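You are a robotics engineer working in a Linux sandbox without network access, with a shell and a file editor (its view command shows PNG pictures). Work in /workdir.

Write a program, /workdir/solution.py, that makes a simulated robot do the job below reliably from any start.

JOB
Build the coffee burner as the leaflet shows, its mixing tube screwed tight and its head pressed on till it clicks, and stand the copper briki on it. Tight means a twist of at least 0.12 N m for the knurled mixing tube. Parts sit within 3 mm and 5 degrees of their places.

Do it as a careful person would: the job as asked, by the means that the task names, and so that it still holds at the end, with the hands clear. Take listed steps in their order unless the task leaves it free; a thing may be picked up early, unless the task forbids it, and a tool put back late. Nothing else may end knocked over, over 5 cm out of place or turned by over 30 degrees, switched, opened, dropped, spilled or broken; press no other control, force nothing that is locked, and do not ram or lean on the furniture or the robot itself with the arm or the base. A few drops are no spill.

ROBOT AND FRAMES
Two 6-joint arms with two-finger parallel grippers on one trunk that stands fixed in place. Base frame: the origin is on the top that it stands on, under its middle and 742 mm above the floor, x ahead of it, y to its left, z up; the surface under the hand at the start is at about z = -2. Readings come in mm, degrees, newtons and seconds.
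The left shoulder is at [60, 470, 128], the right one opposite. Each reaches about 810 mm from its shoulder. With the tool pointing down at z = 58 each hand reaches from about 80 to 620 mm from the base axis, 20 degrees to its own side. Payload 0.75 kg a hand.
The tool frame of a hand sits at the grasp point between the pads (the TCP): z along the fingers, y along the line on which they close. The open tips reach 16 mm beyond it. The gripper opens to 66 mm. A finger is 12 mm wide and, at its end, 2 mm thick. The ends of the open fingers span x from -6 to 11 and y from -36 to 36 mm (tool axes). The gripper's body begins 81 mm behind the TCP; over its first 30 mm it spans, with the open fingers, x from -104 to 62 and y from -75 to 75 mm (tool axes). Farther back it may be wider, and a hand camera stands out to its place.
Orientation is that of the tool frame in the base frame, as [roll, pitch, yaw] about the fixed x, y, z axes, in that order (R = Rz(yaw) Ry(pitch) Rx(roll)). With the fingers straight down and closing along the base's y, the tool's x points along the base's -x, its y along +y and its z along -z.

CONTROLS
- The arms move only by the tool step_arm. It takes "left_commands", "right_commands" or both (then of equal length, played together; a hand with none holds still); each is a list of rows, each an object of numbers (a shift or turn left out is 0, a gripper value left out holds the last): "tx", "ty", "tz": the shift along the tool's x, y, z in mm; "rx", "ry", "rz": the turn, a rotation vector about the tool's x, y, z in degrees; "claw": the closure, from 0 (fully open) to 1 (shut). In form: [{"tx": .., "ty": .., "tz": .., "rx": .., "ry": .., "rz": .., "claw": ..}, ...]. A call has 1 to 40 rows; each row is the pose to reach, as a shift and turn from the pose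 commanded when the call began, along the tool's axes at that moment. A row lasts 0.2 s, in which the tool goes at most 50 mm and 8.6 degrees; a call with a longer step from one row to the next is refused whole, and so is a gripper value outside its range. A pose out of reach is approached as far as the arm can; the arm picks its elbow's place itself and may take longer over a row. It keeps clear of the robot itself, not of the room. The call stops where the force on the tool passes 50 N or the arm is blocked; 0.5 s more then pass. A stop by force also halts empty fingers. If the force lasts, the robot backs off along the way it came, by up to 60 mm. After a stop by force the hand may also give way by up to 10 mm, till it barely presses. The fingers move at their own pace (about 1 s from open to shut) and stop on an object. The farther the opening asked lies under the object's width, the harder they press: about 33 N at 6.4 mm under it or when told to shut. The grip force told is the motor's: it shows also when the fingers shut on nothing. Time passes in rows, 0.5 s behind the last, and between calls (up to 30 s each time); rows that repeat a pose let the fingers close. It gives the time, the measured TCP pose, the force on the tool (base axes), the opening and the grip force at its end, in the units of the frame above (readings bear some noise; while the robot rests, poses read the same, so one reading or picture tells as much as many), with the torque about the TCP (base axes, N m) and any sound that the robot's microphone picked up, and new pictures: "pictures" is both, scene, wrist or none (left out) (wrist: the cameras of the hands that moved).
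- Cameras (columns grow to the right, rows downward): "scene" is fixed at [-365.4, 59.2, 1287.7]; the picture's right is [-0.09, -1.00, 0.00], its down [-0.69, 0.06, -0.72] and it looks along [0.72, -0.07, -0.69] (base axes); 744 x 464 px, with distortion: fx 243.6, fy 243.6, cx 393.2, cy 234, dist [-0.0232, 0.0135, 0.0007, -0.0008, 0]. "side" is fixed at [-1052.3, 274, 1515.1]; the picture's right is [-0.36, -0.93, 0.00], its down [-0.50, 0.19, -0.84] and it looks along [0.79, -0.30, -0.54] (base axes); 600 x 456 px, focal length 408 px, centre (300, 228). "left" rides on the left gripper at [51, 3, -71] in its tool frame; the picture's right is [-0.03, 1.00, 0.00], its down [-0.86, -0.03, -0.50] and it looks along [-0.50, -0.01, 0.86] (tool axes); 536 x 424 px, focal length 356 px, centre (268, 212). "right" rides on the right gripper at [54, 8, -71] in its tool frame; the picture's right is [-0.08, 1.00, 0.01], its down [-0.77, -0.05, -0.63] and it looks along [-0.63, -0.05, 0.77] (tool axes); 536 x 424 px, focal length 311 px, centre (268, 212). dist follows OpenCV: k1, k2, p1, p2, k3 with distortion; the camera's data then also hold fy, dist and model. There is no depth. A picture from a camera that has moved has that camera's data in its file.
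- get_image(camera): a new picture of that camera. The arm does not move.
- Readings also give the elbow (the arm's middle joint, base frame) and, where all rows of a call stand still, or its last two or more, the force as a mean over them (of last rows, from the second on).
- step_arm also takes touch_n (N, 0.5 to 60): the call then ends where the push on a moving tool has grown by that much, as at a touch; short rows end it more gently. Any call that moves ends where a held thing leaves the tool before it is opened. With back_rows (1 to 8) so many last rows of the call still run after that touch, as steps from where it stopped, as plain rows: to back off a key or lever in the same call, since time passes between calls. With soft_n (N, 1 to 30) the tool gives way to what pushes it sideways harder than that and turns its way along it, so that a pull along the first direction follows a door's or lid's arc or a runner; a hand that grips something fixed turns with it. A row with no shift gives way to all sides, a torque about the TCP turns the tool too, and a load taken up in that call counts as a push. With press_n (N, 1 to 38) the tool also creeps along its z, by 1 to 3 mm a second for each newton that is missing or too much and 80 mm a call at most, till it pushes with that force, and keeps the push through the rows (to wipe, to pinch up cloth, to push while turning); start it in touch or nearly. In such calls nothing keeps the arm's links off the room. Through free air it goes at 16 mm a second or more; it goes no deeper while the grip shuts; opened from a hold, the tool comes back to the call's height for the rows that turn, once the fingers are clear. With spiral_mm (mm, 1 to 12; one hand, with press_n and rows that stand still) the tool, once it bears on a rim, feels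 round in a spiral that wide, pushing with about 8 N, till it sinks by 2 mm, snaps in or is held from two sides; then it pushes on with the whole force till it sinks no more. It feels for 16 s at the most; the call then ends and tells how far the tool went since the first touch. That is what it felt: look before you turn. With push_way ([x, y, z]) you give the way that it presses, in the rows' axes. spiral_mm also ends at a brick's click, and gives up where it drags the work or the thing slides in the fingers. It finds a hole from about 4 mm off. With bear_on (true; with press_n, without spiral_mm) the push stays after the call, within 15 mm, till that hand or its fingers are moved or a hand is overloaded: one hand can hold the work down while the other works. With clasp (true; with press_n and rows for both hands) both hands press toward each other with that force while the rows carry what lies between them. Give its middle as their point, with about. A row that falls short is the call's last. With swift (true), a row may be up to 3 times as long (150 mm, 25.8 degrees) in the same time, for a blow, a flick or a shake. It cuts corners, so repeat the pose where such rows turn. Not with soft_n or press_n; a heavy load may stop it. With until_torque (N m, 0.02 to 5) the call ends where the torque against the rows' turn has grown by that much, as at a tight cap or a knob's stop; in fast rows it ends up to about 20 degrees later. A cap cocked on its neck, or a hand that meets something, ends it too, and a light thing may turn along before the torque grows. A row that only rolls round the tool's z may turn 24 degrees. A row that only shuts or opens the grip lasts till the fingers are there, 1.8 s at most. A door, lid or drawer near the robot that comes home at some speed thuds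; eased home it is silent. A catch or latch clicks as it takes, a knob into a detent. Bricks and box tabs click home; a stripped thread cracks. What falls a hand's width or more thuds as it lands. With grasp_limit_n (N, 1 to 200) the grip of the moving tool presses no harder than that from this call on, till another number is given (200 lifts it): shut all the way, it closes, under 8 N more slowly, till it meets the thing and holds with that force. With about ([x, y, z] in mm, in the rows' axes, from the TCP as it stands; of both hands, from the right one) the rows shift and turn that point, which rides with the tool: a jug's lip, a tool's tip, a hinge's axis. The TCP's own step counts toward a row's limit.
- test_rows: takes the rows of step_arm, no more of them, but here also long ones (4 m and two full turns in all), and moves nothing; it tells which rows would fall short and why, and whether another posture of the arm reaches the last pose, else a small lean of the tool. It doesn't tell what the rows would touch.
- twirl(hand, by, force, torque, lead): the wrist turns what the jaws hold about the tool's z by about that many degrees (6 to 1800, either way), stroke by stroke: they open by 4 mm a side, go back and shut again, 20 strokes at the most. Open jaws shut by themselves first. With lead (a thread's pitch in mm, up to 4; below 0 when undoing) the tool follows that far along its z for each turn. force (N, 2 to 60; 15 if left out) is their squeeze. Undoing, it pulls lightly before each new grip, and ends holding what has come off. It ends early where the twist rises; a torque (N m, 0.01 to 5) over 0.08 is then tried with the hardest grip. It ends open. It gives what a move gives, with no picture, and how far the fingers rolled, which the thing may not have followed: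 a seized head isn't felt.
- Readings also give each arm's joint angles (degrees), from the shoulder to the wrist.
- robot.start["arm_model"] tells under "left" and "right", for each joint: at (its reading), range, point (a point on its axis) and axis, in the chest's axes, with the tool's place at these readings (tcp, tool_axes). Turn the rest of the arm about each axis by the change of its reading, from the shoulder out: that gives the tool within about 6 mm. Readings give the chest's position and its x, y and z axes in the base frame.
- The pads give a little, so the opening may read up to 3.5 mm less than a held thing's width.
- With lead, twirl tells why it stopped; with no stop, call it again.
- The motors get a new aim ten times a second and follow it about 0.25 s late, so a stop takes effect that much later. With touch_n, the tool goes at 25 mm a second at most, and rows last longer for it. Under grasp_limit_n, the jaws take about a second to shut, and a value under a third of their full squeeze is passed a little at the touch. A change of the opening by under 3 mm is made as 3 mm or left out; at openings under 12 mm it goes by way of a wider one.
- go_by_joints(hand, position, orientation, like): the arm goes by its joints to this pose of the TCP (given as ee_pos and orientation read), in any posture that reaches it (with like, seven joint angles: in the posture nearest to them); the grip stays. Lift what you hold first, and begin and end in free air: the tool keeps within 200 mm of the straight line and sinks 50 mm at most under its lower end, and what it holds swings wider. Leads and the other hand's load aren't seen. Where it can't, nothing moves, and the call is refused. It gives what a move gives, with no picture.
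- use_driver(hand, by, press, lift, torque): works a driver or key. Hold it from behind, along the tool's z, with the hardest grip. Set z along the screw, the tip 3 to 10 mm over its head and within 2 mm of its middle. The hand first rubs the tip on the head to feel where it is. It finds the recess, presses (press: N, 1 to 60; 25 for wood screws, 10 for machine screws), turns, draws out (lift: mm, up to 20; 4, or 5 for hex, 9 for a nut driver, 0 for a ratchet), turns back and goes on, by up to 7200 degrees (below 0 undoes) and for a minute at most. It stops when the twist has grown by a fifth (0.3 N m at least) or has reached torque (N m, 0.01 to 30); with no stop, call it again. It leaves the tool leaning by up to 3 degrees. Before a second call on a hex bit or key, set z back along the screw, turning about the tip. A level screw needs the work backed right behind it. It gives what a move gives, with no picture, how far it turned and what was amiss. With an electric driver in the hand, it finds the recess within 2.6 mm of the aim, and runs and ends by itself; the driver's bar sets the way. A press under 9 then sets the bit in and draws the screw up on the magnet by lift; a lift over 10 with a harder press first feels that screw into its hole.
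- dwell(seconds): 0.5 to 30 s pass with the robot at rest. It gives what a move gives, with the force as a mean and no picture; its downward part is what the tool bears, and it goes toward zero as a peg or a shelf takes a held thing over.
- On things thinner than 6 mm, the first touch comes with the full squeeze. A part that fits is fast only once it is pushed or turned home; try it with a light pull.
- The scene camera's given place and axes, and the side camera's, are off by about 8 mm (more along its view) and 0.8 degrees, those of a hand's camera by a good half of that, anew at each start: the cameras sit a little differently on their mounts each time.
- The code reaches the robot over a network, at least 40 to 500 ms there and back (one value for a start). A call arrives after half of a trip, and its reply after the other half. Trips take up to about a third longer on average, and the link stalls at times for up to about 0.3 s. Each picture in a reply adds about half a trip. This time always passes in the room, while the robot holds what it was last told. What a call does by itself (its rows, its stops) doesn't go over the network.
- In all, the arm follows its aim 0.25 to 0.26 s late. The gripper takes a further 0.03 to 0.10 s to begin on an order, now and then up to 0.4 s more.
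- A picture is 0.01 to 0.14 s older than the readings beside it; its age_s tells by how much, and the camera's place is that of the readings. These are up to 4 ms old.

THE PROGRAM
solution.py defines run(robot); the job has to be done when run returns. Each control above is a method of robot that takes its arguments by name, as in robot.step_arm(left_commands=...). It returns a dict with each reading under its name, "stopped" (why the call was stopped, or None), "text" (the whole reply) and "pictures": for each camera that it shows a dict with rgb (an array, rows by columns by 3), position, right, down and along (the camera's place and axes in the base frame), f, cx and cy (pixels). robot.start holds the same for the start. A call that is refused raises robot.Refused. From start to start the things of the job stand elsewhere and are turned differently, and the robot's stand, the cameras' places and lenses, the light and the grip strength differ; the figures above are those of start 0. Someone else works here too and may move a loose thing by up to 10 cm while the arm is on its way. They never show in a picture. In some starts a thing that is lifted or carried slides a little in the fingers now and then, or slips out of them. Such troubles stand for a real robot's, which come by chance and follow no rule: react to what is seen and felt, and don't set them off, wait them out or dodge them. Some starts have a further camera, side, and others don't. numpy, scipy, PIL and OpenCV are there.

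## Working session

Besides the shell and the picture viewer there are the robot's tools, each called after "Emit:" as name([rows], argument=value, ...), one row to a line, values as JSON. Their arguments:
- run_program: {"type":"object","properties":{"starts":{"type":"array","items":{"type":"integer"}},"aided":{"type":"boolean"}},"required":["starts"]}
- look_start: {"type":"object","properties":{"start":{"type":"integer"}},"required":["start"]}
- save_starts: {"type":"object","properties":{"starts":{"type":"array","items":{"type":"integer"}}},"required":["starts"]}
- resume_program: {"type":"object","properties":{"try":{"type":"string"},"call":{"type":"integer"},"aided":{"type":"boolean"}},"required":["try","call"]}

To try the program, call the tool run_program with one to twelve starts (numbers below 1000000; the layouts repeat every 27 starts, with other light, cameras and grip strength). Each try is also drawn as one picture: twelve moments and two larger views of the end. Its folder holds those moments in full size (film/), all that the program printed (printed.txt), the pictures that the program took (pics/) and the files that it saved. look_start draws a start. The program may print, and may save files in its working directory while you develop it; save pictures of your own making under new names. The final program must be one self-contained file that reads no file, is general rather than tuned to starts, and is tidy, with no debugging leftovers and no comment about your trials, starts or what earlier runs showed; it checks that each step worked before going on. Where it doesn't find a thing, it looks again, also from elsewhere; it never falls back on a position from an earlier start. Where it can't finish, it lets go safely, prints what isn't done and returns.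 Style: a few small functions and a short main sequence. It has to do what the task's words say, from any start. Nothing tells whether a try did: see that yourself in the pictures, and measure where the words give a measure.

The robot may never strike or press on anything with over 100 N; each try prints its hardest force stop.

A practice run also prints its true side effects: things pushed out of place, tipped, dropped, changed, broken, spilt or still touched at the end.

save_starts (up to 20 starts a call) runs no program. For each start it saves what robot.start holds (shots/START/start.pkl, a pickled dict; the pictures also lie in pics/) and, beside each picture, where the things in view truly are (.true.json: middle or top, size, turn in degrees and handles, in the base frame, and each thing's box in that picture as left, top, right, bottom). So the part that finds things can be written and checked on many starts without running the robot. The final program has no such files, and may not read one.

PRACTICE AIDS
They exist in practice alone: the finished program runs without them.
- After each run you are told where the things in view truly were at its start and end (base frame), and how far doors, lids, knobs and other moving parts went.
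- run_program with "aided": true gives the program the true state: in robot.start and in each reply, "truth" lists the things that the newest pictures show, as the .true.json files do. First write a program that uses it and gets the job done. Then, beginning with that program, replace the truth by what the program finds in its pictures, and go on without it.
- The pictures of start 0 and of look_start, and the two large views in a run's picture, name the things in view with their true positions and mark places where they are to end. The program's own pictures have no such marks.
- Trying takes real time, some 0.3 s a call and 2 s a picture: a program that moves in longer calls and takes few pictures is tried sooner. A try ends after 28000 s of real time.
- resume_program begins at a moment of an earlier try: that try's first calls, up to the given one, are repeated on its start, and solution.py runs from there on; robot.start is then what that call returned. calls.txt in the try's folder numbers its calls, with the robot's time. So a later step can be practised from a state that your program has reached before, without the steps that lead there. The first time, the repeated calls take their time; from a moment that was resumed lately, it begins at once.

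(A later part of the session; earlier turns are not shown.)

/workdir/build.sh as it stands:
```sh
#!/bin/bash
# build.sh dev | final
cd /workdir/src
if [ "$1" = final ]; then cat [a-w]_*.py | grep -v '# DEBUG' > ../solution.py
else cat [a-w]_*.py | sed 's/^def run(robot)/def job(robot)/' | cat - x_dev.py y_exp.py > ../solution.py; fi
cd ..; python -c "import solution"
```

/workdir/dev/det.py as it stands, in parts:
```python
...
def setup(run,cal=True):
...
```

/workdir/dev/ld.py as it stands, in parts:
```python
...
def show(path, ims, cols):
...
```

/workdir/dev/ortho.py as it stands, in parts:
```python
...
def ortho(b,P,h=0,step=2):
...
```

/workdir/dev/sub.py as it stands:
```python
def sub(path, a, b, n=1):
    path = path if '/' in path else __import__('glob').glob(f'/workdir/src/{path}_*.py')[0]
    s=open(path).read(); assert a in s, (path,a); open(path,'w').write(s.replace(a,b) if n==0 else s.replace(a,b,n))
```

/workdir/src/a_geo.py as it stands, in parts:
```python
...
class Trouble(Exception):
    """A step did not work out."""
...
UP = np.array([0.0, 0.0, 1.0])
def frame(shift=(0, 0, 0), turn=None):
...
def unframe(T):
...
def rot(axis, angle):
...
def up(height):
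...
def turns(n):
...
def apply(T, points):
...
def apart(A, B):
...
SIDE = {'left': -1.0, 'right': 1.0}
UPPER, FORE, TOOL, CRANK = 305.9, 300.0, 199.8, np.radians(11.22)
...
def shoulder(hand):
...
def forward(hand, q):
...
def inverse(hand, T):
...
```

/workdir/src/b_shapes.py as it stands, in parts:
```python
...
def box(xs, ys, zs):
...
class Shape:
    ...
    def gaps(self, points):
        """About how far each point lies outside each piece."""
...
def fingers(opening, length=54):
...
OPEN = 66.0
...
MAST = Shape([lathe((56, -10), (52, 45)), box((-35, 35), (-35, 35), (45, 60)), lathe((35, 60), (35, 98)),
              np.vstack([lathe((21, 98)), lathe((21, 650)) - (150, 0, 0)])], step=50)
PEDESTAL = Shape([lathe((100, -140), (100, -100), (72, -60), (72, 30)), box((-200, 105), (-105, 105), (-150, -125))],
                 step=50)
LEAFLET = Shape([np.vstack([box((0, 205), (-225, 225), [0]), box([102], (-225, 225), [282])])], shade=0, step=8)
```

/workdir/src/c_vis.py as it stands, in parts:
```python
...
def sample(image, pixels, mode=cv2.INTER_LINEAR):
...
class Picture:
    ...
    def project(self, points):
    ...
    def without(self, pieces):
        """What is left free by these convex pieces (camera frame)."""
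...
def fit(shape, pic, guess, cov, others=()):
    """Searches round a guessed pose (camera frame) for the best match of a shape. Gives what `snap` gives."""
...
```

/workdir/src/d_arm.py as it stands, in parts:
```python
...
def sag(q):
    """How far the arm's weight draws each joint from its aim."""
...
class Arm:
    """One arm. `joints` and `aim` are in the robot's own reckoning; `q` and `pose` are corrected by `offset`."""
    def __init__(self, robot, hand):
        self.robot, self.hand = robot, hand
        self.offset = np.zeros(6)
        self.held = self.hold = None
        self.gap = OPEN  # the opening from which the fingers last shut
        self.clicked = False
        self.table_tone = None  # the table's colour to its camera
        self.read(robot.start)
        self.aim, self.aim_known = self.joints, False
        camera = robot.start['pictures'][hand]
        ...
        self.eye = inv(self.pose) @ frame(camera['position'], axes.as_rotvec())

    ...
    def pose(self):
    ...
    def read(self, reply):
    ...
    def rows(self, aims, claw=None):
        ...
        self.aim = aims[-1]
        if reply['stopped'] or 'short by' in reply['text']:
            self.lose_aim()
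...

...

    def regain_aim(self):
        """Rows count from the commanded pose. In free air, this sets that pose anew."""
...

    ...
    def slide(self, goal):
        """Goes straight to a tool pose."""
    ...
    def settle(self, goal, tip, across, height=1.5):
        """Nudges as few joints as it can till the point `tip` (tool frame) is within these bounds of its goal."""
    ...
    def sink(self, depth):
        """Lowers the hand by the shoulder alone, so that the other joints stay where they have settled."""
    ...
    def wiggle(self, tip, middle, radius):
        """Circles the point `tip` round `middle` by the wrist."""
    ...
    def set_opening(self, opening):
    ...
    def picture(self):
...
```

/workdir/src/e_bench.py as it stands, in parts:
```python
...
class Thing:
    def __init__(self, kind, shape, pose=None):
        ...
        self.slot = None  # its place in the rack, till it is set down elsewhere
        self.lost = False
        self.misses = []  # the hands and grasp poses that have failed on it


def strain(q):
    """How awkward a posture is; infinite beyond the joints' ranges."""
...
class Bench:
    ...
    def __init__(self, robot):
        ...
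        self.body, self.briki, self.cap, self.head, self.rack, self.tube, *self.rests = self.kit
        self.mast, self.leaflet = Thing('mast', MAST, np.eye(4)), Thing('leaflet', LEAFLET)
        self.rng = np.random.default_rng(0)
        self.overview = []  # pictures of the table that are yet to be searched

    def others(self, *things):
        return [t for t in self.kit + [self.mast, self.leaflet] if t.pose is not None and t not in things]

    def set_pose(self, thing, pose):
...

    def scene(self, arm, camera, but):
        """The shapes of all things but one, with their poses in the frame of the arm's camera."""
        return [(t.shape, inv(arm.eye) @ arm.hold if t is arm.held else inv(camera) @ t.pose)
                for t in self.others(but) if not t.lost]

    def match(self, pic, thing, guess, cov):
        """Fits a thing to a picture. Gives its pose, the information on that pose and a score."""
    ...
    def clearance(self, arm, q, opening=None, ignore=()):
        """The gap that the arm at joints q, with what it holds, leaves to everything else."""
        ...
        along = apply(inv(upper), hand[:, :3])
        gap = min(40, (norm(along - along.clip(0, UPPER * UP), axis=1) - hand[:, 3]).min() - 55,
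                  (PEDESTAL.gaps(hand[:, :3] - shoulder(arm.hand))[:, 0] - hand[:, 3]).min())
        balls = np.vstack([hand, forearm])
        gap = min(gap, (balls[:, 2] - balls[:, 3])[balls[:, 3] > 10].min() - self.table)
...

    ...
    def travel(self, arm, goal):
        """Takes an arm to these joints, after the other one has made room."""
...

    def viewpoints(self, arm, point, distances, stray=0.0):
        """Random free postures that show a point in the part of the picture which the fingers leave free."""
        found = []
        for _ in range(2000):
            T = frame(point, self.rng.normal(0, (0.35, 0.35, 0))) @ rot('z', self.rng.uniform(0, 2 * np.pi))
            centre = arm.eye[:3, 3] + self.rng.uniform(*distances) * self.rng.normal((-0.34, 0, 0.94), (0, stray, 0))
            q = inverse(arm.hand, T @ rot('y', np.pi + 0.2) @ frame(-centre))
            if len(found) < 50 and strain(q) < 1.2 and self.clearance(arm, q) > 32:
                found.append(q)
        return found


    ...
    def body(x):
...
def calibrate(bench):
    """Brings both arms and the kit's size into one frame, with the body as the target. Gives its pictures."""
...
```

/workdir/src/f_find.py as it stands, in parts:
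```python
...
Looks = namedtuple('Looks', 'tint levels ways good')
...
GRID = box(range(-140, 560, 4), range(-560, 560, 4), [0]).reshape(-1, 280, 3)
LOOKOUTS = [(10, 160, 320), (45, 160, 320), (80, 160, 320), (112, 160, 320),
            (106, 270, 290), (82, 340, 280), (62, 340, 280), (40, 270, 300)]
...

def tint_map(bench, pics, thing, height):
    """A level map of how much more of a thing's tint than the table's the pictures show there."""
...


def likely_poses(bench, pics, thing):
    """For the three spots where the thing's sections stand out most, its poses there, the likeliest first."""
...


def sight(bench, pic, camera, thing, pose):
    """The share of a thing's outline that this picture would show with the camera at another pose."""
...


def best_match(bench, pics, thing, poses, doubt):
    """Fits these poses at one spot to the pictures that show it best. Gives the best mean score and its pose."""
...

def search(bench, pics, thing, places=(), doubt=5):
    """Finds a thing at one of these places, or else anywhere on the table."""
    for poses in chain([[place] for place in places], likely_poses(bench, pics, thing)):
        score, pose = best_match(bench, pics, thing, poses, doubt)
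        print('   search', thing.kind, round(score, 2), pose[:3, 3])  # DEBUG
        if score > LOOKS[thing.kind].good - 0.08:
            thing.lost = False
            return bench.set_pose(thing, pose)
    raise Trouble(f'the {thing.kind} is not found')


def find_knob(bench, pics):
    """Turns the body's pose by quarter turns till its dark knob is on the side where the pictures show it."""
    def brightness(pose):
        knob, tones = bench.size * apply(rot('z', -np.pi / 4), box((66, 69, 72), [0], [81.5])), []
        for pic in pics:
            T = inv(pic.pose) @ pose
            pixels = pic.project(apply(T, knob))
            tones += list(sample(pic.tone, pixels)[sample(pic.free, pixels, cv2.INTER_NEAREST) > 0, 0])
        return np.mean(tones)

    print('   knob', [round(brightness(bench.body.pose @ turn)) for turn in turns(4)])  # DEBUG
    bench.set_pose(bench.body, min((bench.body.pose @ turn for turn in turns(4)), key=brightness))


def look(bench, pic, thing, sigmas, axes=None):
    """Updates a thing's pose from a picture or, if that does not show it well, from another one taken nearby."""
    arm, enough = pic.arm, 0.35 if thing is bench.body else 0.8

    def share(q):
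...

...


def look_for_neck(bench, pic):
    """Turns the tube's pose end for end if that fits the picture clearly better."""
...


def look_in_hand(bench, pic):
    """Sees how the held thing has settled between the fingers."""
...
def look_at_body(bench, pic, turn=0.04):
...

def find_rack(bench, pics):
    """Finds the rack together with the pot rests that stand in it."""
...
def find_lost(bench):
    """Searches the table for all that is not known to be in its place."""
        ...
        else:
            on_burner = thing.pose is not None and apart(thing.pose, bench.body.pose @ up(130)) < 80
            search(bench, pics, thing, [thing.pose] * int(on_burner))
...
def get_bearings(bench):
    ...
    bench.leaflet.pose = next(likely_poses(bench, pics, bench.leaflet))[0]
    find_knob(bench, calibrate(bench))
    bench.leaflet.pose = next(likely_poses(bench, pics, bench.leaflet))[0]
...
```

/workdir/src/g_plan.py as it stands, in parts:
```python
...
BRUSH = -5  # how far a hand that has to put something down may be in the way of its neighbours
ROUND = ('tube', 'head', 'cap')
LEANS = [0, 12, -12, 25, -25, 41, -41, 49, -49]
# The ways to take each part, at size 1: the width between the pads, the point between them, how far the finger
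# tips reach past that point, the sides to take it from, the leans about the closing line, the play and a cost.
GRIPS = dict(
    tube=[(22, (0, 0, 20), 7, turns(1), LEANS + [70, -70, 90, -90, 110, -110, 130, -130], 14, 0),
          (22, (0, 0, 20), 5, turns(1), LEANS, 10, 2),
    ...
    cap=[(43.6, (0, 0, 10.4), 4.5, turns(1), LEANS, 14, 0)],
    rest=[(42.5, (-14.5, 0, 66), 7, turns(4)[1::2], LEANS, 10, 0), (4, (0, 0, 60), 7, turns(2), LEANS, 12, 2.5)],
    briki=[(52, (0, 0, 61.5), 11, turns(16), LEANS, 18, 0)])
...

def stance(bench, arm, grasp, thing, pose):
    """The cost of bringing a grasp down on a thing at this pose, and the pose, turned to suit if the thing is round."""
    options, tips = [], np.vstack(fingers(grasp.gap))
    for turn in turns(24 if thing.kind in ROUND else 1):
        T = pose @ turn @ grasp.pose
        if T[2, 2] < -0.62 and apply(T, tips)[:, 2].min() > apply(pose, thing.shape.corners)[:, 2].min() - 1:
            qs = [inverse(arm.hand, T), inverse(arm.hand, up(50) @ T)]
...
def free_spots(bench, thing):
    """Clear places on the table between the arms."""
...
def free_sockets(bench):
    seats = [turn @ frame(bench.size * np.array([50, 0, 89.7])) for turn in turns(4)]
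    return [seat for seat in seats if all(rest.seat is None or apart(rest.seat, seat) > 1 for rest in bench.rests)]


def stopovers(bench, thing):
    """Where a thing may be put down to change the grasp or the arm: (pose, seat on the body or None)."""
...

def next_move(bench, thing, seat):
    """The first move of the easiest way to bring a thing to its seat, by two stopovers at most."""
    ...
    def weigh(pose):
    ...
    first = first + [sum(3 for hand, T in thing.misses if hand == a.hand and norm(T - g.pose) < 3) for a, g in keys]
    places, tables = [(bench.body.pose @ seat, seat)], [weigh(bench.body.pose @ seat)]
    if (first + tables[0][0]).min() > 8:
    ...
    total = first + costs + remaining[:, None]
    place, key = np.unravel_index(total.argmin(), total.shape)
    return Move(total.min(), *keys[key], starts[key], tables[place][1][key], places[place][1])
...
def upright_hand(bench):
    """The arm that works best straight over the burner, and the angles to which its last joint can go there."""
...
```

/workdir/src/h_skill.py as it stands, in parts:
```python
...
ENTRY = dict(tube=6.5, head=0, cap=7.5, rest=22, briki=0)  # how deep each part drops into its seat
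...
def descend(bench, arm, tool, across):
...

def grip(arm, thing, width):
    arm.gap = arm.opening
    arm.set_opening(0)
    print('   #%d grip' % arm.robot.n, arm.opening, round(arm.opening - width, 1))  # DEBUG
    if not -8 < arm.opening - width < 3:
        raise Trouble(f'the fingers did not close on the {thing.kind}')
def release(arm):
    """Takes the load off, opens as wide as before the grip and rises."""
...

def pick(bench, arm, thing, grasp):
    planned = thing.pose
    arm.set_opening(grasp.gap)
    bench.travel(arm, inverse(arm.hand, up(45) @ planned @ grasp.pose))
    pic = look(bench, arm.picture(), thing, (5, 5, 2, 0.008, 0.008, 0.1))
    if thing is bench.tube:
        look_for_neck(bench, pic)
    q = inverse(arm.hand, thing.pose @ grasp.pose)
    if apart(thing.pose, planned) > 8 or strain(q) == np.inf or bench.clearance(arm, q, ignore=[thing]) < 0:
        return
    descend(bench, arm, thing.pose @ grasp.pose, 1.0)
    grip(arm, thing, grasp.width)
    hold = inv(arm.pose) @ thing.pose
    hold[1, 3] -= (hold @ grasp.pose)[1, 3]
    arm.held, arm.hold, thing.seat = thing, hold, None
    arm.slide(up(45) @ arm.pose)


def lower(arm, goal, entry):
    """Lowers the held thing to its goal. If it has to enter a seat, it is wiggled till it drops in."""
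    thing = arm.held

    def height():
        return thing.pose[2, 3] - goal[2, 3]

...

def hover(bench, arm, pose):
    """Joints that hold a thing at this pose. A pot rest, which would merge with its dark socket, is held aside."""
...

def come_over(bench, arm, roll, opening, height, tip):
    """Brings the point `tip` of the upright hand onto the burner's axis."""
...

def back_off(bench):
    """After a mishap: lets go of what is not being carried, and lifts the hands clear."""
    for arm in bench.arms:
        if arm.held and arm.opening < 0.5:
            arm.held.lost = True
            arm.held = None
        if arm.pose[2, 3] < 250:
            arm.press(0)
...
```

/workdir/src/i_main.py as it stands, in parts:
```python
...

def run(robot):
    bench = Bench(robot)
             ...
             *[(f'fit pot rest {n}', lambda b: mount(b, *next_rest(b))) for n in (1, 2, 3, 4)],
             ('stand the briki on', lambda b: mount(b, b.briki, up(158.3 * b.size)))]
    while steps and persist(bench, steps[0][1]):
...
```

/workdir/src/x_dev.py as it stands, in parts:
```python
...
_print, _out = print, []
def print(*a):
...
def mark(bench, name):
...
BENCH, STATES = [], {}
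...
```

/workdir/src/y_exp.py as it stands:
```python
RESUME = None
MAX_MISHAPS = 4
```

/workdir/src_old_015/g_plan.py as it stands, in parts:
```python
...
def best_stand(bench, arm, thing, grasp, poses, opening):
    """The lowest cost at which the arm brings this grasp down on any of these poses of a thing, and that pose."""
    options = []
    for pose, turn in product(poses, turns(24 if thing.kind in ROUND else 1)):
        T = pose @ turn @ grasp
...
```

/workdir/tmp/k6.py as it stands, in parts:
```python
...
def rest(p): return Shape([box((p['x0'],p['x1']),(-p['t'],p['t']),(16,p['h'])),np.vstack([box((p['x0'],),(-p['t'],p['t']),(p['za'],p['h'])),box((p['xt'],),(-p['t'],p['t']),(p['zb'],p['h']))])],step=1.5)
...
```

```bash
cd /workdir; cp -r src src_030; python - <<'E'
import sys,re; sys.path.insert(0,'dev')
from sub import sub
def between(f,a,b,new):
    import glob; p=glob.glob(f'/workdir/src/{f}_*.py')[0]; s=open(p).read(); i=s.index(a); j=s.index(b,i); open(p,'w').write(s[:i]+new+s[j:])
open('dev/sub.py','a').write('''
def between(f,a,b,new):
    import glob; p=glob.glob(f'/workdir/src/{f}_*.py')[0]; s=open(p).read(); i=s.index(a); j=s.index(b,i) if b else len(s); open(p,'w').write(s[:i]+new+s[j:])
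''')
# arm
sub('d','''        self.gap = OPEN  # the opening from which the fingers last shut
''','''        self.gap = self.grip = OPEN  # the opening before and after the fingers last shut
''')
between('d',"        if reply['stopped'] or 'short by'","    def regain_aim",'''        stopped = reply['stopped'] or 'short by' in reply['text'] and 'out of reach'
        if stopped:
            self.aim, self.aim_known = self.joints - sag(self.q), False
        if self.held and ('left the tool' in reply['text'] or self.opening < self.grip / 2):
            thing, self.held = self.held, None
            thing.pose, thing.lost = thing.taken_from, True
            raise Trouble(f'the {thing.kind} slipped out of the fingers')
        if stopped:
            raise Trouble(f'the {self.hand} arm fell short ({stopped})')
        return reply

''')
# bench
sub('e','''        self.lost = False
''','''        self.taken_from = None  # its pose when it was last picked up
        self.lost = False
''')
sub('e',"""        self.mast, self.leaflet = Thing('mast', MAST, np.eye(4)), Thing('leaflet', LEAFLET)
""","""        self.leaflet = Thing('leaflet', LEAFLET)
        self.fixtures = [self.leaflet, Thing('mast', MAST, np.eye(4)),
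                         *[Thing('pedestal', PEDESTAL, frame(shoulder(hand))) for hand in SIDE]]
""")
sub('e',"self.kit + [self.mast, self.leaflet]","self.kit + self.fixtures")
sub('e','''    def scene(self, arm, camera, but):
        """The shapes of all things but one,''','''    def scene(self, arm, camera, *but):
        """The shapes of all things but these,''')
sub('e',"self.others(but) if","self.others(*but) if")
between('e',"        gap = min(40, (norm(along","        balls = np.vstack([hand, forearm])",'''        gap = min(40, (norm(along - along.clip(0, UPPER * UP), axis=1) - hand[:, 3]).min() - 55)
''')
between('e',"    def viewpoints","            if len(found) < 50",'''    def viewpoints(self, arm, point, distances, stray=0.0):
        """Random free postures that show a point clear of the fingers. Some keep the hand turned as it is."""
        found = []
        for n in range(2000):
            tilt, spin = frame(turn=self.rng.normal(0, (0.35, 0.35, 0))), rot('z', self.rng.uniform(0, 2 * np.pi))
            T = tilt @ spin @ rot('y', np.pi + 0.2) if n % 6 else arm.pose
            T[:3, 3] = point
            centre = arm.eye[:3, 3] + self.rng.uniform(*distances) * self.rng.normal((-0.34, 0, 0.94), (0, stray, 0))
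            q = inverse(arm.hand, T @ frame(-centre))
''')
# finding
between('f',"Looks = ","LOOKOUTS",'''Looks = namedtuple('Looks', 'tint girth levels ways good')
WHITE, DARK, BRASS, COPPER = (-1, 0, 2), (-1, 0, 0.3), (0.5, 0.4, -1), (1, -0.5, -0.5)
ON_FACE = [turn @ rot('x', s * np.pi / 2) @ up(-40) for turn in turns(24) for s in (1, -1)]
ON_HANDLE = [turn @ rot('x', s * 1.6) @ rot('z', s * -0.21) @ up(-30) for turn in turns(16) for s in (1, -1)]
# For each kind: the weights of red, green and blue that set it off from the table, the widest patch of that tint
# (pixels) and the heights at which to seek it, the ways in which it may rest on the table, and the share of its
# outline that has to match.
LOOKS = {'body': Looks(WHITE, 401, [91], turns(16), 0.45),
         'leaflet': Looks(WHITE, 601, [5], [rot('z', angle) for angle in np.linspace(-0.9, 0.9, 37)], 0),
         'briki': Looks(COPPER, 201, [10, 35, 50], turns(16) + ON_HANDLE, 0.45),
         'cap': Looks(DARK, 71, [10], turns(1), 0.55),
         'head': Looks(WHITE, 71, [14], turns(1), 0.42),
         'rack': Looks(DARK, 41, [30, 48, 66], turns(36), 0.45),
         'tube': Looks(BRASS, 61, [11], [turn @ rot('y', np.pi / 2) @ up(-20) for turn in turns(16)], 0.42),
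         'rest': Looks(DARK, 31, [2], ON_FACE, 0.5)}
GRID = box(range(-140, 560, 4), range(-560, 560, 4), [0]).reshape(-1, 280, 3)
''')
between('f',"def tint_map","def sight",'''def resting(thing, way):
    return up(-apply(way, thing.shape.corners)[:, 2].min()) @ way


def tint_field(bench, pics, thing, *unmasked):
    """A function that tells how much the thing's tint stands out at points in space, on average over the pictures."""
    looks, layers = LOOKS[thing.kind], []
    for pic in pics:
        scene = bench.scene(pic.arm, pic.pose, thing, *unmasked)
        free = pic.without([apply(T, piece) for shape, T in scene for piece in shape.pieces])
        tint = ((pic.colour - pic.arm.table_tone) @ np.float32(looks.tint)).clip(0)
        layers.append((pic, inv(pic.pose), free, cv2.morphologyEx(tint, cv2.MORPH_TOPHAT, np.ones([looks.girth] * 2))))

    def field(points):
        total, count = 0, 0.3
        for pic, back, free, tint in layers:
            seen = apply(back, points)
            pixels = pic.project(seen)
            weight = sample(free, pixels, cv2.INTER_NEAREST) * (400 / norm(seen, axis=2)) ** 2
            total, count = total + weight * sample(tint, pixels), count + weight
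        return total / count

    return field


def table_poses(bench, pics, thing):
    """For the three spots on the table where the thing's sections stand out most: its poses, the likeliest first."""
    shape, looks, field = thing.shape, LOOKS[thing.kind], tint_field(bench, pics, thing)
    ways = [resting(thing, way) for way in looks.ways]
    ring = 12 + 0.15 * (shape.high - shape.low)[:2].min()
    reach = int(norm(apply(ways[0], shape.corners)[:, :2], axis=1).max() + ring) // 4 * 4
    steps, scores = range(-reach, reach + 1, 4), np.zeros((len(ways), *GRID.shape[:2]))
    for height in bench.size * np.array(looks.levels):
        tint = field(GRID + (bench.table + height) * UP)
        for way, score in zip(ways, scores):
            points = apply(inv(way), box(steps, steps, [height]))
            gap = np.where(points[:, 0] < 80, shape.gaps(points).min(1), np.inf).reshape(len(steps), -1)
            inside, around = gap < 2, (gap > 4) & (gap < ring)
            score += cv2.filter2D(tint, -1, inside / inside.sum() - around / around.sum())
    for _ in range(3):
        near = norm(GRID - GRID.reshape(-1, 3)[scores.max(0).argmax()], axis=2) < 20
        spots, best = GRID[near][scores[:, near].argmax(1)], scores[:, near].max(1)
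        print('      tint', round(best.max() / len(looks.levels), 1))  # DEBUG
        yield [frame(spots[k] + bench.table * UP) @ ways[k] for k in np.argsort(-best)]
        scores[:, cv2.dilate(near.astype(np.uint8), np.ones((7, 7))) > 0] = -np.inf


def odd_poses(bench, pics, thing):
    """The same for a thing that lies on or leans against something: poses of any tilt, jostled till they fit."""
    field, rng = tint_field(bench, pics, thing, bench.rack), bench.rng
    inner = rng.uniform(thing.shape.low, thing.shape.high, (3000, 3))
    inner = inner[thing.shape.gaps(inner).min(1) < 0][:80]
    space = np.vstack([GRID + (bench.table + height) * UP for height in range(2, 70, 8)])
    scores = cv2.blur(field(space), (5, 5))
    for _ in range(3):
        spot = space.reshape(-1, 3)[scores.argmax()]
        poses, best = np.c_[np.tile(spot, (150, 1)), rng.normal(0, 2, (150, 3))], np.zeros(150)
        for step in np.geomspace(10, 0.4, 200):
            new = poses + rng.normal(0, step, poses.shape) * np.repeat([1, 0.05], 3)
            fits = field((inner - inner.mean(0)) @ Rotation.from_rotvec(-new[:, 3:]).as_matrix() + new[:, None, :3])
            better = fits.mean(1) > best
            poses[better], best[better] = new[better], fits[better].mean(1)
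        print('      odd tint', round(scores.max(), 1), round(best.max(), 1))  # DEBUG
        yield [frame(p[:3], p[3:]) @ frame(-inner.mean(0)) for p in poses[np.argsort(-best)[:8]]]
        scores[norm(space - spot, axis=2) < 60] = 0


''')
between('f',"def search","def look_for_neck",'''def search(bench, pics, thing, places=(), doubt=5):
    """Finds a thing at one of these places, or else anywhere: the first clear match, or the best fair one."""
    good, best = LOOKS[thing.kind].good, (0, None)
    for poses in chain(zip(places), table_poses(bench, pics, thing), odd_poses(bench, pics, thing)):
        found = best_match(bench, pics, thing, poses, doubt)
        print('   search', thing.kind, round(found[0], 2), found[1][:3, 3], found[1][2, :3])  # DEBUG
        best = max(best, found, key=lambda match: match[0])
        if best[0] > good + 0.12:
            break
    if best[0] < good - 0.08:
        raise Trouble(f'the {thing.kind} is not found')
    thing.lost = False
    bench.set_pose(thing, best[1])


def find_knob(bench, pics):
    """Turns the body's pose by quarter turns till its dark knob is on the side where the pictures show it."""
    def contrast(pic, pose):
        across = bench.size * box((67, 71), (-10, 0, 10), [81.5])
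        pixels = pic.project(apply(inv(pic.pose) @ pose @ rot('z', -np.pi / 4), across))
        left, knob, right = sample(pic.colour, pixels).reshape(2, 3, 3).mean((0, 2))
        return max(0, min(left, right) - knob) * sample(pic.free, pixels, cv2.INTER_NEAREST).all()

    poses = [bench.body.pose @ turn for turn in turns(4)]
    print('   knob', [round(sum(contrast(pic, pose) for pic in pics)) for pose in poses])  # DEBUG
    bench.set_pose(bench.body, max(poses, key=lambda pose: sum(contrast(pic, pose) for pic in pics)))


'''+re.search(r'def look\(.*?(?=def look_for_neck)',open('src/f_find.py').read(),re.S)[0])
E
cat dev/det.py
```

```text
import sys,glob,time; sys.path.insert(0,'/workdir/dev')
from why import *
NAMES={'body':'burner body','tube':'knurled mixing tube','head':'burner head','cap':'flame cap','briki':'copper briki','rack':'pot rest rack','leaflet':'leaflet'}
def setup(run,cal=True):
    L=load(run); st=pickle.load(open(f'/workdir/runs/{run}/states.pkl','rb'))
    ns=[e['n'] for e in L[1:] if e['r']['pictures']]
    n=next(n for n in sorted(st) if np.any(pickle.loads(st[n])['arms'][0]['offset'])) if cal else ns[15]+1
    b=at(run,n); P=[]
    for e in L:
        if 'left_ee_pos' in e['r']:
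            for a in b.arms: a.held=None; a.read(e['r'])
        if e['n']>n: break
        if e['n']:
            for a in b.arms:
                if a.hand in e['r']['pictures']: p=a.picture(e['r']); p.n=e['n']; P.append(p)
    for a in b.arms: a.table_tone=table_tone([p for p in P[:16] if p.arm is a])
    b.arms[0].robot.log=[e for e in L if e['n']<=ns[15]]; from_truth(b)
    truth={t.kind:t.pose for t in b.kit+[b.leaflet]}
    for t in b.kit+[b.leaflet]: t.pose=None
    return b,P,truth
RUNS=['024_start44','024_start45','024_start6','023_start9','023_start8','023_start1','016_start21','027_start200','027_start201']
```

```bash
cd /workdir; python - <<'E'
import sys,re; sys.path.insert(0,'dev')
from sub import sub,between
sub('f','likely_poses','table_poses',0)
sub('f','''def find_rack(bench, pics):''','''def look_from_above(bench, arm):
    """Looks at the body from as nearly straight above as the arm can."""
    top = apply(bench.body.pose, 95 * UP)
    postures = bench.viewpoints(arm, top, (240, 300)) + [arm.q]
    bench.travel(arm, min(postures, key=lambda q: norm((forward(arm.hand, q) @ arm.eye)[:2, 3] - top[:2]) + 100 * (q is postures[-1])))
    return look_at_body(bench, arm.picture(), 0.15)


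def find_rack(bench, pics):''')
between('f',"    postures = bench.viewpoints(arm, top","    return look_at_body(bench, arm.picture(), 0.15)",'''    postures = bench.viewpoints(arm, top, (240, 300)) or [arm.q]
    bench.travel(arm, min(postures, key=lambda q: norm((forward(arm.hand, q) @ arm.eye)[:2, 3] - top[:2])))
''')
between('f',"            on_burner = ","        if thing is bench.body",'''            places = [pose for pose, _ in sockets_for(bench, thing)]
            search(bench, pics, thing, places if thing.pose is None else [thing.pose] + places)
''')
sub('f',"find_knob(bench, calibrate(bench))","find_knob(bench, pics + calibrate(bench))")
# planner
sub('g','''LEANS = [0, 12, -12, 25, -25, 41, -41, 49, -49]
''','''LEANS = [0, 12, -12, 25, -25, 41, -41, 49, -49]
STEEP = [70, -70, 90, -90, 110, -110, 130, -130]
''')
sub('g','LEANS + [70, -70, 90, -90, 110, -110, 130, -130]','LEANS + STEEP')
between('g',"    rest=[(42.5","    briki=",'''    rest=[(42.5, (-14.5, 0, 66), 10, turns(4)[1::2], LEANS, 10, 0),
          (4, (0, 0, 60), 8, turns(2), LEANS, 12, 2.5),
          (14, (0, 0, 42), 5, turns(4)[1::2], LEANS[3:], 12, 5),
          (14, (0, 0, 42), -2.6, turns(4)[1::2], LEANS[5:], 12, 7),
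          (14, (0, 0, 42), -0.4, turns(4)[1::2], STEEP, 12, 7)],
''')
sub('g','''def stance(bench''','''def tip_height(thing, pose, grasp):
    """How far the finger tips stay above what a thing at this pose rests on."""
    return apply(pose @ grasp.pose, np.vstack(fingers(grasp.gap)))[:, 2].min() - apply(pose, thing.shape.corners)[:, 2].min()


def stance(bench''')
sub('g',"    options, tips = [], np.vstack(fingers(grasp.gap))\n","    options = []\n")
sub('g',"apply(T, tips)[:, 2].min() > apply(pose, thing.shape.corners)[:, 2].min() - 1:","tip_height(thing, pose @ turn, grasp) > -1:")
sub('g',"apart(rest.seat, seat) > 1 for","apart(rest.seat, seat) > 10 for")
between('g',"def stopovers","def next_move",'''def sockets_for(bench, thing):
    return [(bench.body.pose @ seat, seat) for seat in free_sockets(bench) if thing.kind == 'rest']


def table_places(bench, thing):
    ways = dict(tube=turns(1) + ON_SIDE[::3], briki=turns(4), rest=ON_FACE[::7]).get(thing.kind, turns(1))
    places = [(spot @ resting(thing, way), None) for spot in free_spots(bench, thing) for way in ways]
    return places[::3] if thing.kind == 'rest' else places


''')
sub('f',"[turn @ rot('y', np.pi / 2) @ up(-20) for turn in turns(16)], 0.42","ON_SIDE, 0.42")
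sub('f',"ON_FACE = ","ON_SIDE = [turn @ rot('y', np.pi / 2) @ up(-20) for turn in turns(16)]\nON_FACE = ")
between('g',"    places, tables = [(bench.body.pose @ seat","    place, key =",'''    places, tables, sockets = [], [], sockets_for(bench, thing)
    for more, enough in (([(bench.body.pose @ seat, seat)], 8), (sockets, 25), (table_places(bench, thing), 0)):
        places += more
        tables += [weigh(pose) for pose, _ in more]
        costs = np.array([table[0] for table in tables])
        hops = (costs[:, None] + costs).min(2) + 3
        total = first + costs + np.r_[0, np.minimum(hops[0], (hops + hops[0]).min(1))[1:]][:, None]
        if more and total.min() < enough or first.min() == np.inf:
            break
''')
# skills
sub('h','''def grip(arm, thing, width):
    arm.gap = arm.opening
    arm.set_opening(0)
''','''def land(arm, tool):
    """Sinks in small steps toward a tool pose till something bears the hand. Gives its height over that pose."""
    before, height = np.inf, arm.pose[2, 3] - tool[2, 3]
    while height < before - 0.6:
        if height < -8:
            raise Trouble(f'there is nothing under the {arm.hand} hand')
        arm.sink(np.clip(height + 1, 2, 6))
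        before, height = height, arm.pose[2, 3] - tool[2, 3]
        print('      #%d land' % arm.robot.n, round(height, 1), (arm.held.pose - tool @ arm.hold)[:2, 3] if arm.held else '')  # DEBUG
    return height


def grip(arm, thing, width):
    arm.gap = arm.opening
    arm.set_opening(0)
    arm.grip = arm.opening
''')
sub('h',"if not -8 < arm.opening - width < 3:","if not max(1, width - 8) < arm.opening < width + 3:")
between('h',"def pick","def hover",'''def pick(bench, arm, thing, grasp):
    """Grips a thing, unless a last look shows that this grasp no longer suits. Tells whether it did."""
    planned, thing.seat = thing.pose, None
    arm.set_opening(grasp.gap)
    bench.travel(arm, inverse(arm.hand, up(45) @ planned @ grasp.pose))
    tilt = 0.008 if np.abs(planned[2, :3]).max() > 0.998 else 0.03
    pic = look(bench, arm.picture(), thing, (5, 5, 2, tilt, tilt, 0.1))
    if thing is bench.tube:
        look_for_neck(bench, pic)
    tool, flat = thing.pose @ grasp.pose, tip_height(thing, planned, grasp) < 1.7
    q = inverse(arm.hand, up(2 * flat) @ tool)
    if apart(thing.pose, planned) > 8 or strain(q) == np.inf or bench.clearance(arm, q, ignore=[thing]) < 0:
        return False
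    descend(bench, arm, up(2 * flat) @ tool, 1.0)
    if flat:
        land(arm, tool)
    grip(arm, thing, grasp.width)
    hold = inv(arm.pose) @ thing.pose
    hold[1, 3] -= (hold @ grasp.pose)[1, 3]
    arm.held, arm.hold, thing.taken_from, thing.slot = thing, hold, thing.pose, None
    return True


''')
between('h',"def put","def come_over",'''def carry(bench, arm, goal, seated):
    """Takes the held thing over its goal, sees how it is held and where the body is, and puts it down if it can."""
    thing, seat = arm.held, inv(bench.body.pose) @ goal
    above = up(ENTRY[thing.kind] * seated + 25)
    bench.travel(arm, hover(bench, arm, above @ goal))
    pic = arm.picture()
    look_in_hand(bench, pic)
    if seated:
        look_at_body(bench, pic)
        goal = bench.body.pose @ seat
    q = inverse(arm.hand, goal @ inv(arm.hold))
    if strain(q) < np.inf and bench.clearance(arm, q, ignore=[thing]) > BRUSH:
        bench.travel(arm, inverse(arm.hand, above @ goal @ inv(arm.hold)))
        put(bench, arm, goal, seat if seated else None)


def put(bench, arm, goal, seat):
    """Lowers the held thing onto the table or its seat, wiggling it till it drops in, and lets go."""
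    thing, tool = arm.held, goal @ inv(arm.hold)
    entry = 0 if seat is None else ENTRY[thing.kind] * bench.size
    arm.slide(up(entry + 4) @ tool)
    arm.settle(up(entry + 3.5) @ tool, arm.hold[:3, 3], 3 if seat is None else 0.5, 2.2)
    print('   #%d over' % arm.robot.n, thing.pose[:3, 3] - goal[:3, 3], np.degrees(unframe(thing.pose @ inv(goal))[3:]))  # DEBUG
    for radius in (0, 1.5, 2.5, 3.5, 2.0):
        if radius:
            arm.wiggle(thing.pose[:3, 3], goal[:3, 3], radius)
        print('   sunk', radius)  # DEBUG
        if land(arm, tool) < max(4, entry / 2 * (radius > 1.5)) or not entry:
            break
    else:
        raise Trouble(f'the {thing.kind} does not go into its seat')
    release(arm)
    thing.pose = goal
    if seat is not None:
        check_seat(bench, arm, thing, seat)


def check_seat(bench, arm, thing, seat):
    """Looks whether a part that was just let go sits where it belongs."""
    thing.seat = seat
    if bench.clearance(arm, arm.q, OPEN) > 3:
        arm.set_opening(OPEN)
    pic = look_from_above(bench, arm) if thing is bench.briki else look_at_body(bench, arm.picture(), 0.15)
    thing.seat = None
    look(bench, pic, thing, (2, 2, 2, 0.008, 0.008, 0.03) if thing is bench.briki else (2, 2, 2, 0.03, 0.03, 0.03))
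    off = unframe(inv(bench.body.pose @ seat) @ thing.pose)
    print('   seat', thing.kind, off * np.repeat([1, 57.3], 3))  # DEBUG
    if norm(off[:2]) > (7 if thing is bench.briki else 3) or abs(off[2]) > 6 or norm(off[3:5]) > 0.12 or abs(off[5]) > 0.2:
        raise Trouble(f'the {thing.kind} does not sit right')
    thing.seat = inv(bench.body.pose) @ thing.pose


def mount(bench, thing, seat):
    """Brings a part to its seat, a pose in the body's frame."""
    for _ in range(8):
        if thing.seat is not None and apart(thing.seat, seat) < 10:
            return
        move = next_move(bench, thing, seat)
        mark(bench, f'{thing.kind} cost {move.cost:.1f} {move.arm.hand} lean {np.degrees(np.arccos(-move.grasp.pose[2, 2])):.0f} w {move.grasp.width:.1f} to {move.goal[:3, 3]}')  # DEBUG
        if move.cost == np.inf:
            thing.lost = True
            raise Trouble(f'no grasp brings the {thing.kind} to its seat')
        thing.misses.append((move.arm.hand, move.grasp.pose))
        thing.pose = move.start
        if not move.arm.held and pick(bench, move.arm, thing, move.grasp):
            move.arm.slide(up(45) @ move.arm.pose)
        if move.arm.held:
            carry(bench, move.arm, move.goal, move.seat is not None)
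        thing.misses.pop()
    raise Trouble(f'the {thing.kind} takes too many moves')


''')
sub('h','def back_off','''def stand_briki(bench):
    """Stands the briki on the pot rests and shifts it till it is central, its handle beside the knob."""
    briki, seat = bench.briki, up(158.9 * bench.size)
    for tolerance in (1.3, 1.5, 1.8, 2.1, 2.4):
        mount(bench, briki, seat)
        shift = inv(briki.seat) @ seat
        if norm(shift[:2, 3]) < tolerance and abs(unframe(shift)[5]) < 0.05:
            return
        move = next_move(bench, briki, seat)
        mark(bench, f'briki nudge {move.cost:.1f} {move.arm.hand}')  # DEBUG
        if move.cost < np.inf and pick(bench, move.arm, briki, move.grasp):
            put(bench, move.arm, briki.taken_from @ shift, seat)
    raise Trouble('the briki does not come to stand centrally')


def back_off''')
sub('h','''        if arm.held and arm.opening < 0.5:
            arm.held.lost = True
            arm.held = None
''','')
sub('i',"""             ('stand the briki on', lambda b: mount(b, b.briki, up(158.3 * b.size)))]""","""             ('find the knob', lambda b: find_knob(b, [look_from_above(b, upright_hand(b)[0])])),
             ('stand the briki on', stand_briki)]""")
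E
./build.sh; cat dev/plantest.py; cat dev/scn.py | head -30
```

```text
import sys,json,time; sys.path.insert(0,'/workdir/dev')
from off import *
def bench_of(k):
    f=Fake(); b=Bench(f); tr={}
    import glob
    for p in glob.glob(f'/workdir/shots/{k}/pics/*.true.json'):
        for t in json.load(open(p))['things']: tr[t['name']]=t
    f.log=[dict(r=dict(truth=list(tr.values())))]
    if 'burner body' not in tr: return None
    b.size=tr['burner body']['size'][0]/124.; b.table=tr['burner body']['foot_top_z'][0]; b.shapes=make_shapes(b.size)
    for t in b.kit: t.shape=b.shapes[t.kind]
    from_truth(b); return b
def sim(b,thing,seat):
    out=''
    for i in range(4):
        c,arm,g,st,goal,s=next_move(b,thing,seat)
        if c==np.inf: return out+'FAIL'
        out+='%s%d(%.0f)'%(arm.hand[0],round(np.degrees(np.arccos(-g.pose[2,2]))),c)+'*'*(g.cost>0); thing.pose=goal; thing.seat=s
        if s is seat: return out
    return out+'LOOP'
if __name__=='__main__':
  for k in map(int,sys.argv[1:]):
    b=bench_of(k); t0=time.time()
    if not b or any(t.pose is None for t in b.kit): print(k,'incomplete'); continue
    s=b.size; o=[sim(b,b.tube,up(94.8*s))]; b.tube.pose=b.body.pose@up(91.4*s)
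    o.append([len(roll_range(b,a)) for a in b.arms])
    o+=[sim(b,b.head,up(124*s)),sim(b,b.cap,up(133*s)),'|']
    for i in range(4):
        o.append(sim(b,*next_rest(b)))
    o+=['|',sim(b,b.briki,up(158.3*s))]
    print(k,*o,'%.0fs'%(time.time()-t0),flush=True)
import sys,glob,json; sys.path.insert(0,'/workdir/dev')
from det import *
class SP(Picture):
    pose=None
def scene(s):
    st=pickle.load(open(f'/workdir/shots/{s}/start.pkl','rb')); c=st['pictures']['scene']
    R=Fake(); R.start=st; b=Bench(R); a=b.arms[0]
    K=np.array([[c['f'],0,c['cx']],[0,c.get('fy',c['f']),c['cy']],[0,0,1.]])
    rgb=cv2.undistort(np.ascontiguousarray(c['rgb']),K,np.array(c['dist'],float)) if c.get('dist') is not None and len(c['dist'])==5 else c['rgb']
    p=SP(a,dict(c,rgb=rgb)); T=frame(c['position']); T[:3,:3]=np.array([c['right'],c['down'],c['along']]).T; p.pose=T; p.n=0
    tr=json.load(open(glob.glob(f'/workdir/shots/{s}/pics/*scene*.true.json')[0]))['things']
    body=[t for t in tr if t['name']=='burner body'][0]
    b.size=body['size'][0]/125.4; b.table=body['foot_top_z'][0]; b.shapes=make_shapes(b.size)
    for t in b.kit: t.shape=b.shapes[t.kind]
    R.log=[dict(r=dict(truth=tr))]; from_truth(b); a.table_tone=table_tone([p])
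    return b,p,tr
STARTS=[s for s in list(range(40))+list(range(100,120)) if s not in (0,8,27,108,109,114)]
```

```bash
cd /workdir; sed -i "s/p=a.picture(e\['r'\]); p.n/p=Picture(a,e['r']['pictures'][a.hand]); p.mask_fingers(); p.n/" dev/det.py; cat > dev/det2.py <<'E'
"""det2.py glob: offline rerun of the first search"""
import sys,glob,time; sys.path.insert(0,'/workdir/dev')
from det import *
S.print=lambda *a:S._out.append(' '.join(map(str,a))); S.report=lambda *a:0
for run in sorted(sum([glob.glob(f'/workdir/runs/{g}') for g in sys.argv[1:]],[])):
    run=run.split('/')[-1]; b,P,tr=setup(run); t0=time.time(); S._out.clear(); out=[]
    for t in b.kit: t.lost=False
    try:
        search(b,P[:16],b.body,doubt=18); b.leaflet.pose=next(table_poses(b,P[:16],b.leaflet))[0]
        for rest,y in zip(b.rests,(-54,-18,18,54)): rest.slot=b.size*np.array([0,y,5])
        for t in b.kit: t.lost=t.pose is None and t.slot is None
        b.overview=P[:16]; find_lost(b)
    except Trouble as e: out.append(str(e))
    for t in b.kit[:6]+[b.leaflet]:
        if t.pose is None or tr[t.kind] is None: continue
        m=t.shape.pieces[0].mean(0) if t.kind!='tube' else 20*UP; sc=[l.split()[2] for l in S._out if l.split()[:2]==['search',t.kind]]
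        yaw=np.degrees(unframe(t.pose@inv(tr[t.kind]))[5]) if t.kind in('briki','rack','leaflet') else 0
        out.append('%s %s d%.0f'%(t.kind[:2],'/'.join(sc),norm(apply(t.pose,m)-apply(tr[t.kind],m)))+(' y%.0f'%yaw if abs(yaw)>3 else ''))
    print(run[-3:],' | '.join(out),'%.0fs'%(time.time()-t0),flush=True)
E
(python dev/det2.py '030*' > tmp/o1 2>&1 &  python dev/det2.py '028*' '024_start4*' '024_start6' '023_start[189]' > tmp/o2 2>&1; wait); cat tmp/o1 tmp/o2
```

```text
206 bo 0.63 d3 | br 0.83 d5 | ca 0.9 d1 | he 0.74 d1 | ra 0.65 d6 | tu 0.71 d2 | le  d6 33s
207 bo 0.58 d2 | br 0.78 d3 | ca 0.89 d0 | he 0.72 d1 | ra 0.7 d1 | tu 0.73 d1 | le  d12 33s
208 bo 0.63 d3 | br 0.83 d3 | ca 0.95 d1 | he 0.81 d4 | ra 0.8 d5 | tu 0.75 d3 | le  d3 33s
209 bo 0.62 d5 | br 0.77 d4 | ca 0.83 d4 | he 0.7 d5 | ra 0.74 d2 | tu 0.69 d5 | le  d18 30s
210 bo 0.56/0.57/0.56/0.23/0.23/0.18 d8 | br 0.88 d7 | ca 0.82 d3 | he 0.68 d5 | ra 0.81 d6 | tu 0.5/0.53/0.48/0.47/0/0.25 d5 | le  d12 80s
211 bo 0.69 d3 | br 0.85 d3 | ca 0.91 d2 | he 0.86 d2 | ra 0.71 d4 | tu 0.76 d2 | le  d21 32s
212 bo 0.62 d8 | br 0.88 d8 | ca 0.94 d12 | he 0.86 d11 | ra 0.72 d2 | tu 0.8 d12 | le  d13 32s
213 bo 0.65 d2 | br 0.83 d1 | ca 0.91 d2 | he 0.77 d4 | ra 0.57/0.39/0.4/0.26/0.26/0.18 d2 | tu 0.71 d3 | le  d12 60s
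rt1 bo 0.66 d5 | br 0.91 d5 | ca 0.98 d3 | he 0.89 d4 | ra 0.79 d6 | tu 0.71 d4 | le  d8 30s
rt8 bo 0.52/0.55/0.55/0.27/0.28/0.14 d1 | br 0.78 d1 | ca 0.79 d3 | he 0.67 d3 | ra 0.65 d2 | tu 0.7 d3 | le  d639 y-10 74s
rt9 bo 0.57 d2 | br 0.8 d0 | ca 0.86 d2 | he 0.73 d2 | ra 0.8 d2 | tu 0.71 d3 | le  d9 29s
t44 bo 0.65 d2 | br 0.86 d5 | ca 0.95 d2 | he 0.8 d1 | ra 0.61 d6 | tu 0.77 d2 | le  d5 27s
t45 bo 0.71 d3 | br 0.9 d3 | ca 0.98 d3 | he 0.83 d2 | ra 0.82 d2 | tu 0.83 d2 | le  d7 30s
rt6 bo 0.65 d2 | br 0.81 d1 | ca 0.9 d1 | he 0.77 d1 | ra 0.63 d2 | tu 0.71 d2 | le  d4 28s
200 bo 0.64 d2 | br 0.89 d3 | ca 0.97 d0 | he 0.83 d1 | ra 0.8 d2 | tu 0.65 d1 | le  d15 31s
201 bo 0.63 d3 | br 0.8 d1 | ca 0.93 d5 | he 0.9 d7 | ra 0.74 d3 | tu 0.74 d4 | le  d13 32s
202 bo 0.52/0.52/0.54/0.25/0.16/0.24 d4 | br 0.76 d3 | ca 0.66/0.2/0.26/0.26/0.37/0.33 d3 | he 0.62 d1 | ra 0.78 d4 | tu 0.72 d2 | le  d3 77s
203 bo 0.55/0.12/0.12/0.16/0.25/0.36 d5 | br 0.82 d4 | ca 0.94 d4 | he 0.73 d6 | ra 0.68 d4 | tu 0.76 d7 | le  d8 56s
```

```bash
cd /workdir; cat > /tmp/t.py <<'E'
import sys; sys.path.insert(0,'/workdir/dev')
from det import *
from ortho import ortho
b,P,tr=setup('023_start8'); b.body.pose=tr['body']; P=P[:16]
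print(tr['leaflet'][:3,3])
for poses in table_poses(b,P,b.leaflet): print(poses[0][:3,3], best_match(b,P,b.leaflet,poses[:2],15)[0])
f=tint_field(b,P,b.leaflet)(GRID+b.table*UP)
show('a.png',[ortho(b,P),cv2.resize(np.dstack([(f*4).clip(0,255).astype(np.uint8)]*3)[::-1,::-1],(600,400))],2)
E
python /tmp/t.py 2>/dev/null
```

```text
[394.53 -62.54  -9.92]
      tint 25.0
[176.   556.    -9.92] 0.4823460369122552
      tint 24.4
[176.   524.    -9.92] 0.5669280041365745
      tint 23.8
[176.   492.    -9.92] 0.4339841468098578
```

View /workdir/tmp/a.png

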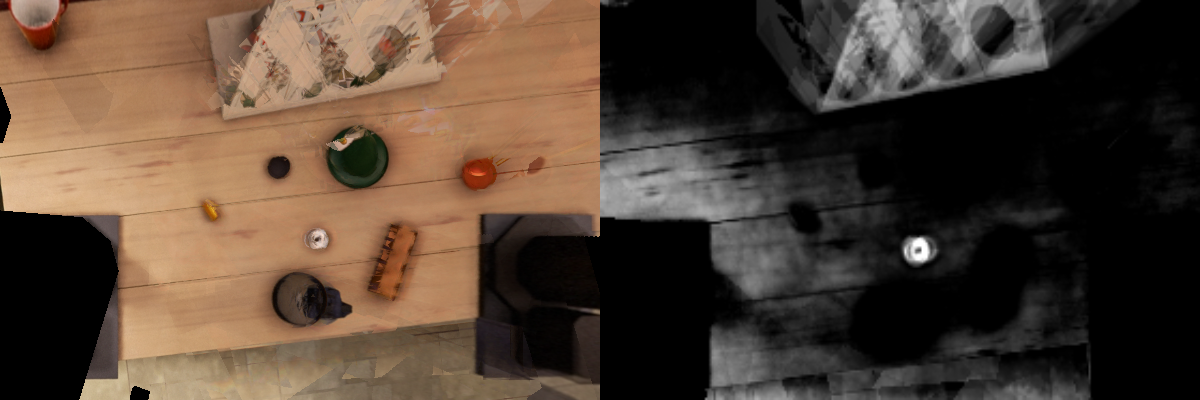

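```bash
cd /workdir; python - <<'E'
import sys; sys.path.insert(0,'dev')
from sub import sub
sub('f',"around / around.sum())","around / around.sum(), borderType=cv2.BORDER_CONSTANT)")
E
./build.sh; cat > /tmp/t.py <<'E'
import sys,glob; sys.path.insert(0,'/workdir/dev')
from det import *
S.print=lambda *a:S._out.append(' '.join(map(str,a)))
src=open('/workdir/src/f_find.py').read(); src=src[src.index('def table_poses'):src.index('def odd_poses')].replace('(7, 7)','(71, 71)'); exec(src,S.__dict__)
for run in sorted(sum([glob.glob(f'/workdir/runs/{g}') for g in sys.argv[1:]],[])):
    run=run.split('/')[-1]; b,P,tr=setup(run); b.body.pose=tr['body']; P=P[:16]; o=[]
    for t in b.kit: t.lost=False
    for tint in (WHITE,(-1.5,0,1.8)):
        LOOKS['leaflet']=LOOKS['leaflet']._replace(tint=tint); S._out.clear()
        ps=[p[0] for p in S.table_poses(b,P,b.leaflet)]; o+=[round(apart(ps[0],tr['leaflet'])),[l.split()[1] for l in S._out[:2]]]
    print(run[-3:],*o,flush=True)
E
(python /tmp/t.py '030*' > tmp/o1 2>&1 &  python /tmp/t.py '028*' '024_start4*' '024_start6' '023_start[189]' > tmp/o2 2>&1; wait); cat tmp/o1 tmp/o2
```

```text
206 6 ['30.4', '19.6'] 5 ['33.1', '20.6']
207 13 ['13.6', '9.2'] 9 ['13.5', '9.0']
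208 4 ['53.2', '31.9'] 4 ['57.4', '34.9']
209 16 ['17.3', '11.3'] 16 ['19.8', '13.2']
210 11 ['12.8', '7.4'] 591 ['15.0', '14.8']
211 23 ['35.8', '25.3'] 20 ['45.6', '32.3']
212 16 ['41.5', '27.8'] 13 ['41.0', '26.9']
213 11 ['19.9', '13.9'] 4 ['22.4', '13.9']
rt1 10 ['30.8', '18.8'] 10 ['33.7', '25.1']
rt8 7 ['21.1', '18.1'] 7 ['20.5', '15.2']
rt9 10 ['36.2', '24.3'] 6 ['41.6', '32.1']
t44 5 ['43.6', '27.0'] 5 ['42.5', '26.1']
t45 9 ['24.1', '14.7'] 9 ['28.6', '18.4']
rt6 3 ['38.0', '24.8'] 6 ['38.9', '34.2']
200 13 ['47.9', '28.0'] 13 ['51.3', '33.6']
201 14 ['38.7', '35.3'] 510 ['47.4', '46.1']
202 3 ['42.1', '24.3'] 4 ['48.1', '30.4']
203 7 ['35.3', '22.9'] 11 ['34.6', '22.2']
```

```bash
cd /workdir; python - <<'E'
import sys; sys.path.insert(0,'dev')
from sub import sub
sub('f',"""    for _ in range(3):
        near = norm(GRID""","""    scores /= 1 + (GRID[..., 1] / 500) ** 6  # the space between the arms comes first
    for _ in range(3):
        near = norm(GRID""")
sub('x','''def run(robot):''','''_rows = Arm.rows
def rows(self, aims, claw=None):
    """practice only: lets a carried thing fall, to exercise the recovery"""
    t = self.held
    if t and INJECT.get(t.kind, 0) > t.__dict__.get('drops', 0) and claw is None:
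        rng = BENCH[0].__dict__.setdefault('r2', np.random.default_rng(int(abs(BENCH[0].size) * 1e9)))
        far = t.__dict__.setdefault('far', rng.uniform(22, 42) if rng.random() < 0.45 else rng.uniform(50, 190))
        d = [apart(forward(self.hand, a + self.offset + sag(self.q)) @ self.hold, t.taken_from) for a in aims]
        if max(d) > far:
            k = int(np.argmax(np.array(d) > far)); t.drops = t.__dict__.get('drops', 0) + 1; del t.far
            kick = inverse(self.hand, forward(self.hand, aims[k]) @ frame((rng.choice([-8, 8]), 0, 0), (0, rng.normal(0, 0.15), 0)))
            _rows(self, list(aims[:k]) + [kick]); self.held = None
            _rows(self, [kick] * 2, 1 - self.gap / OPEN); r = _rows(self, [kick] * 3, 1)
            print('   #%d INJECTED' % self.robot.n, t.kind, round(far))
            t.pose, t.lost = t.taken_from, True
            raise Trouble('practice drop')
    return _rows(self, aims, claw)
Arm.rows = rows


def run(robot):''')
open('src/y_exp.py','w').write('''RESUME = None
MAX_MISHAPS = 12
INJECT = dict(rest=1, briki=1, head=1, cap=1)
def tighten(bench):
    mount(bench, bench.tube, up(95 * bench.size))
def press_head(bench):
    mount(bench, bench.head, up(132.5 * bench.size))
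_mount = mount
def mount(bench, thing, seat):
    _mount(bench, thing, seat @ up(8.5 * (thing.kind == 'cap')))
''')
E
./build.sh
```

```text
(no output)
```

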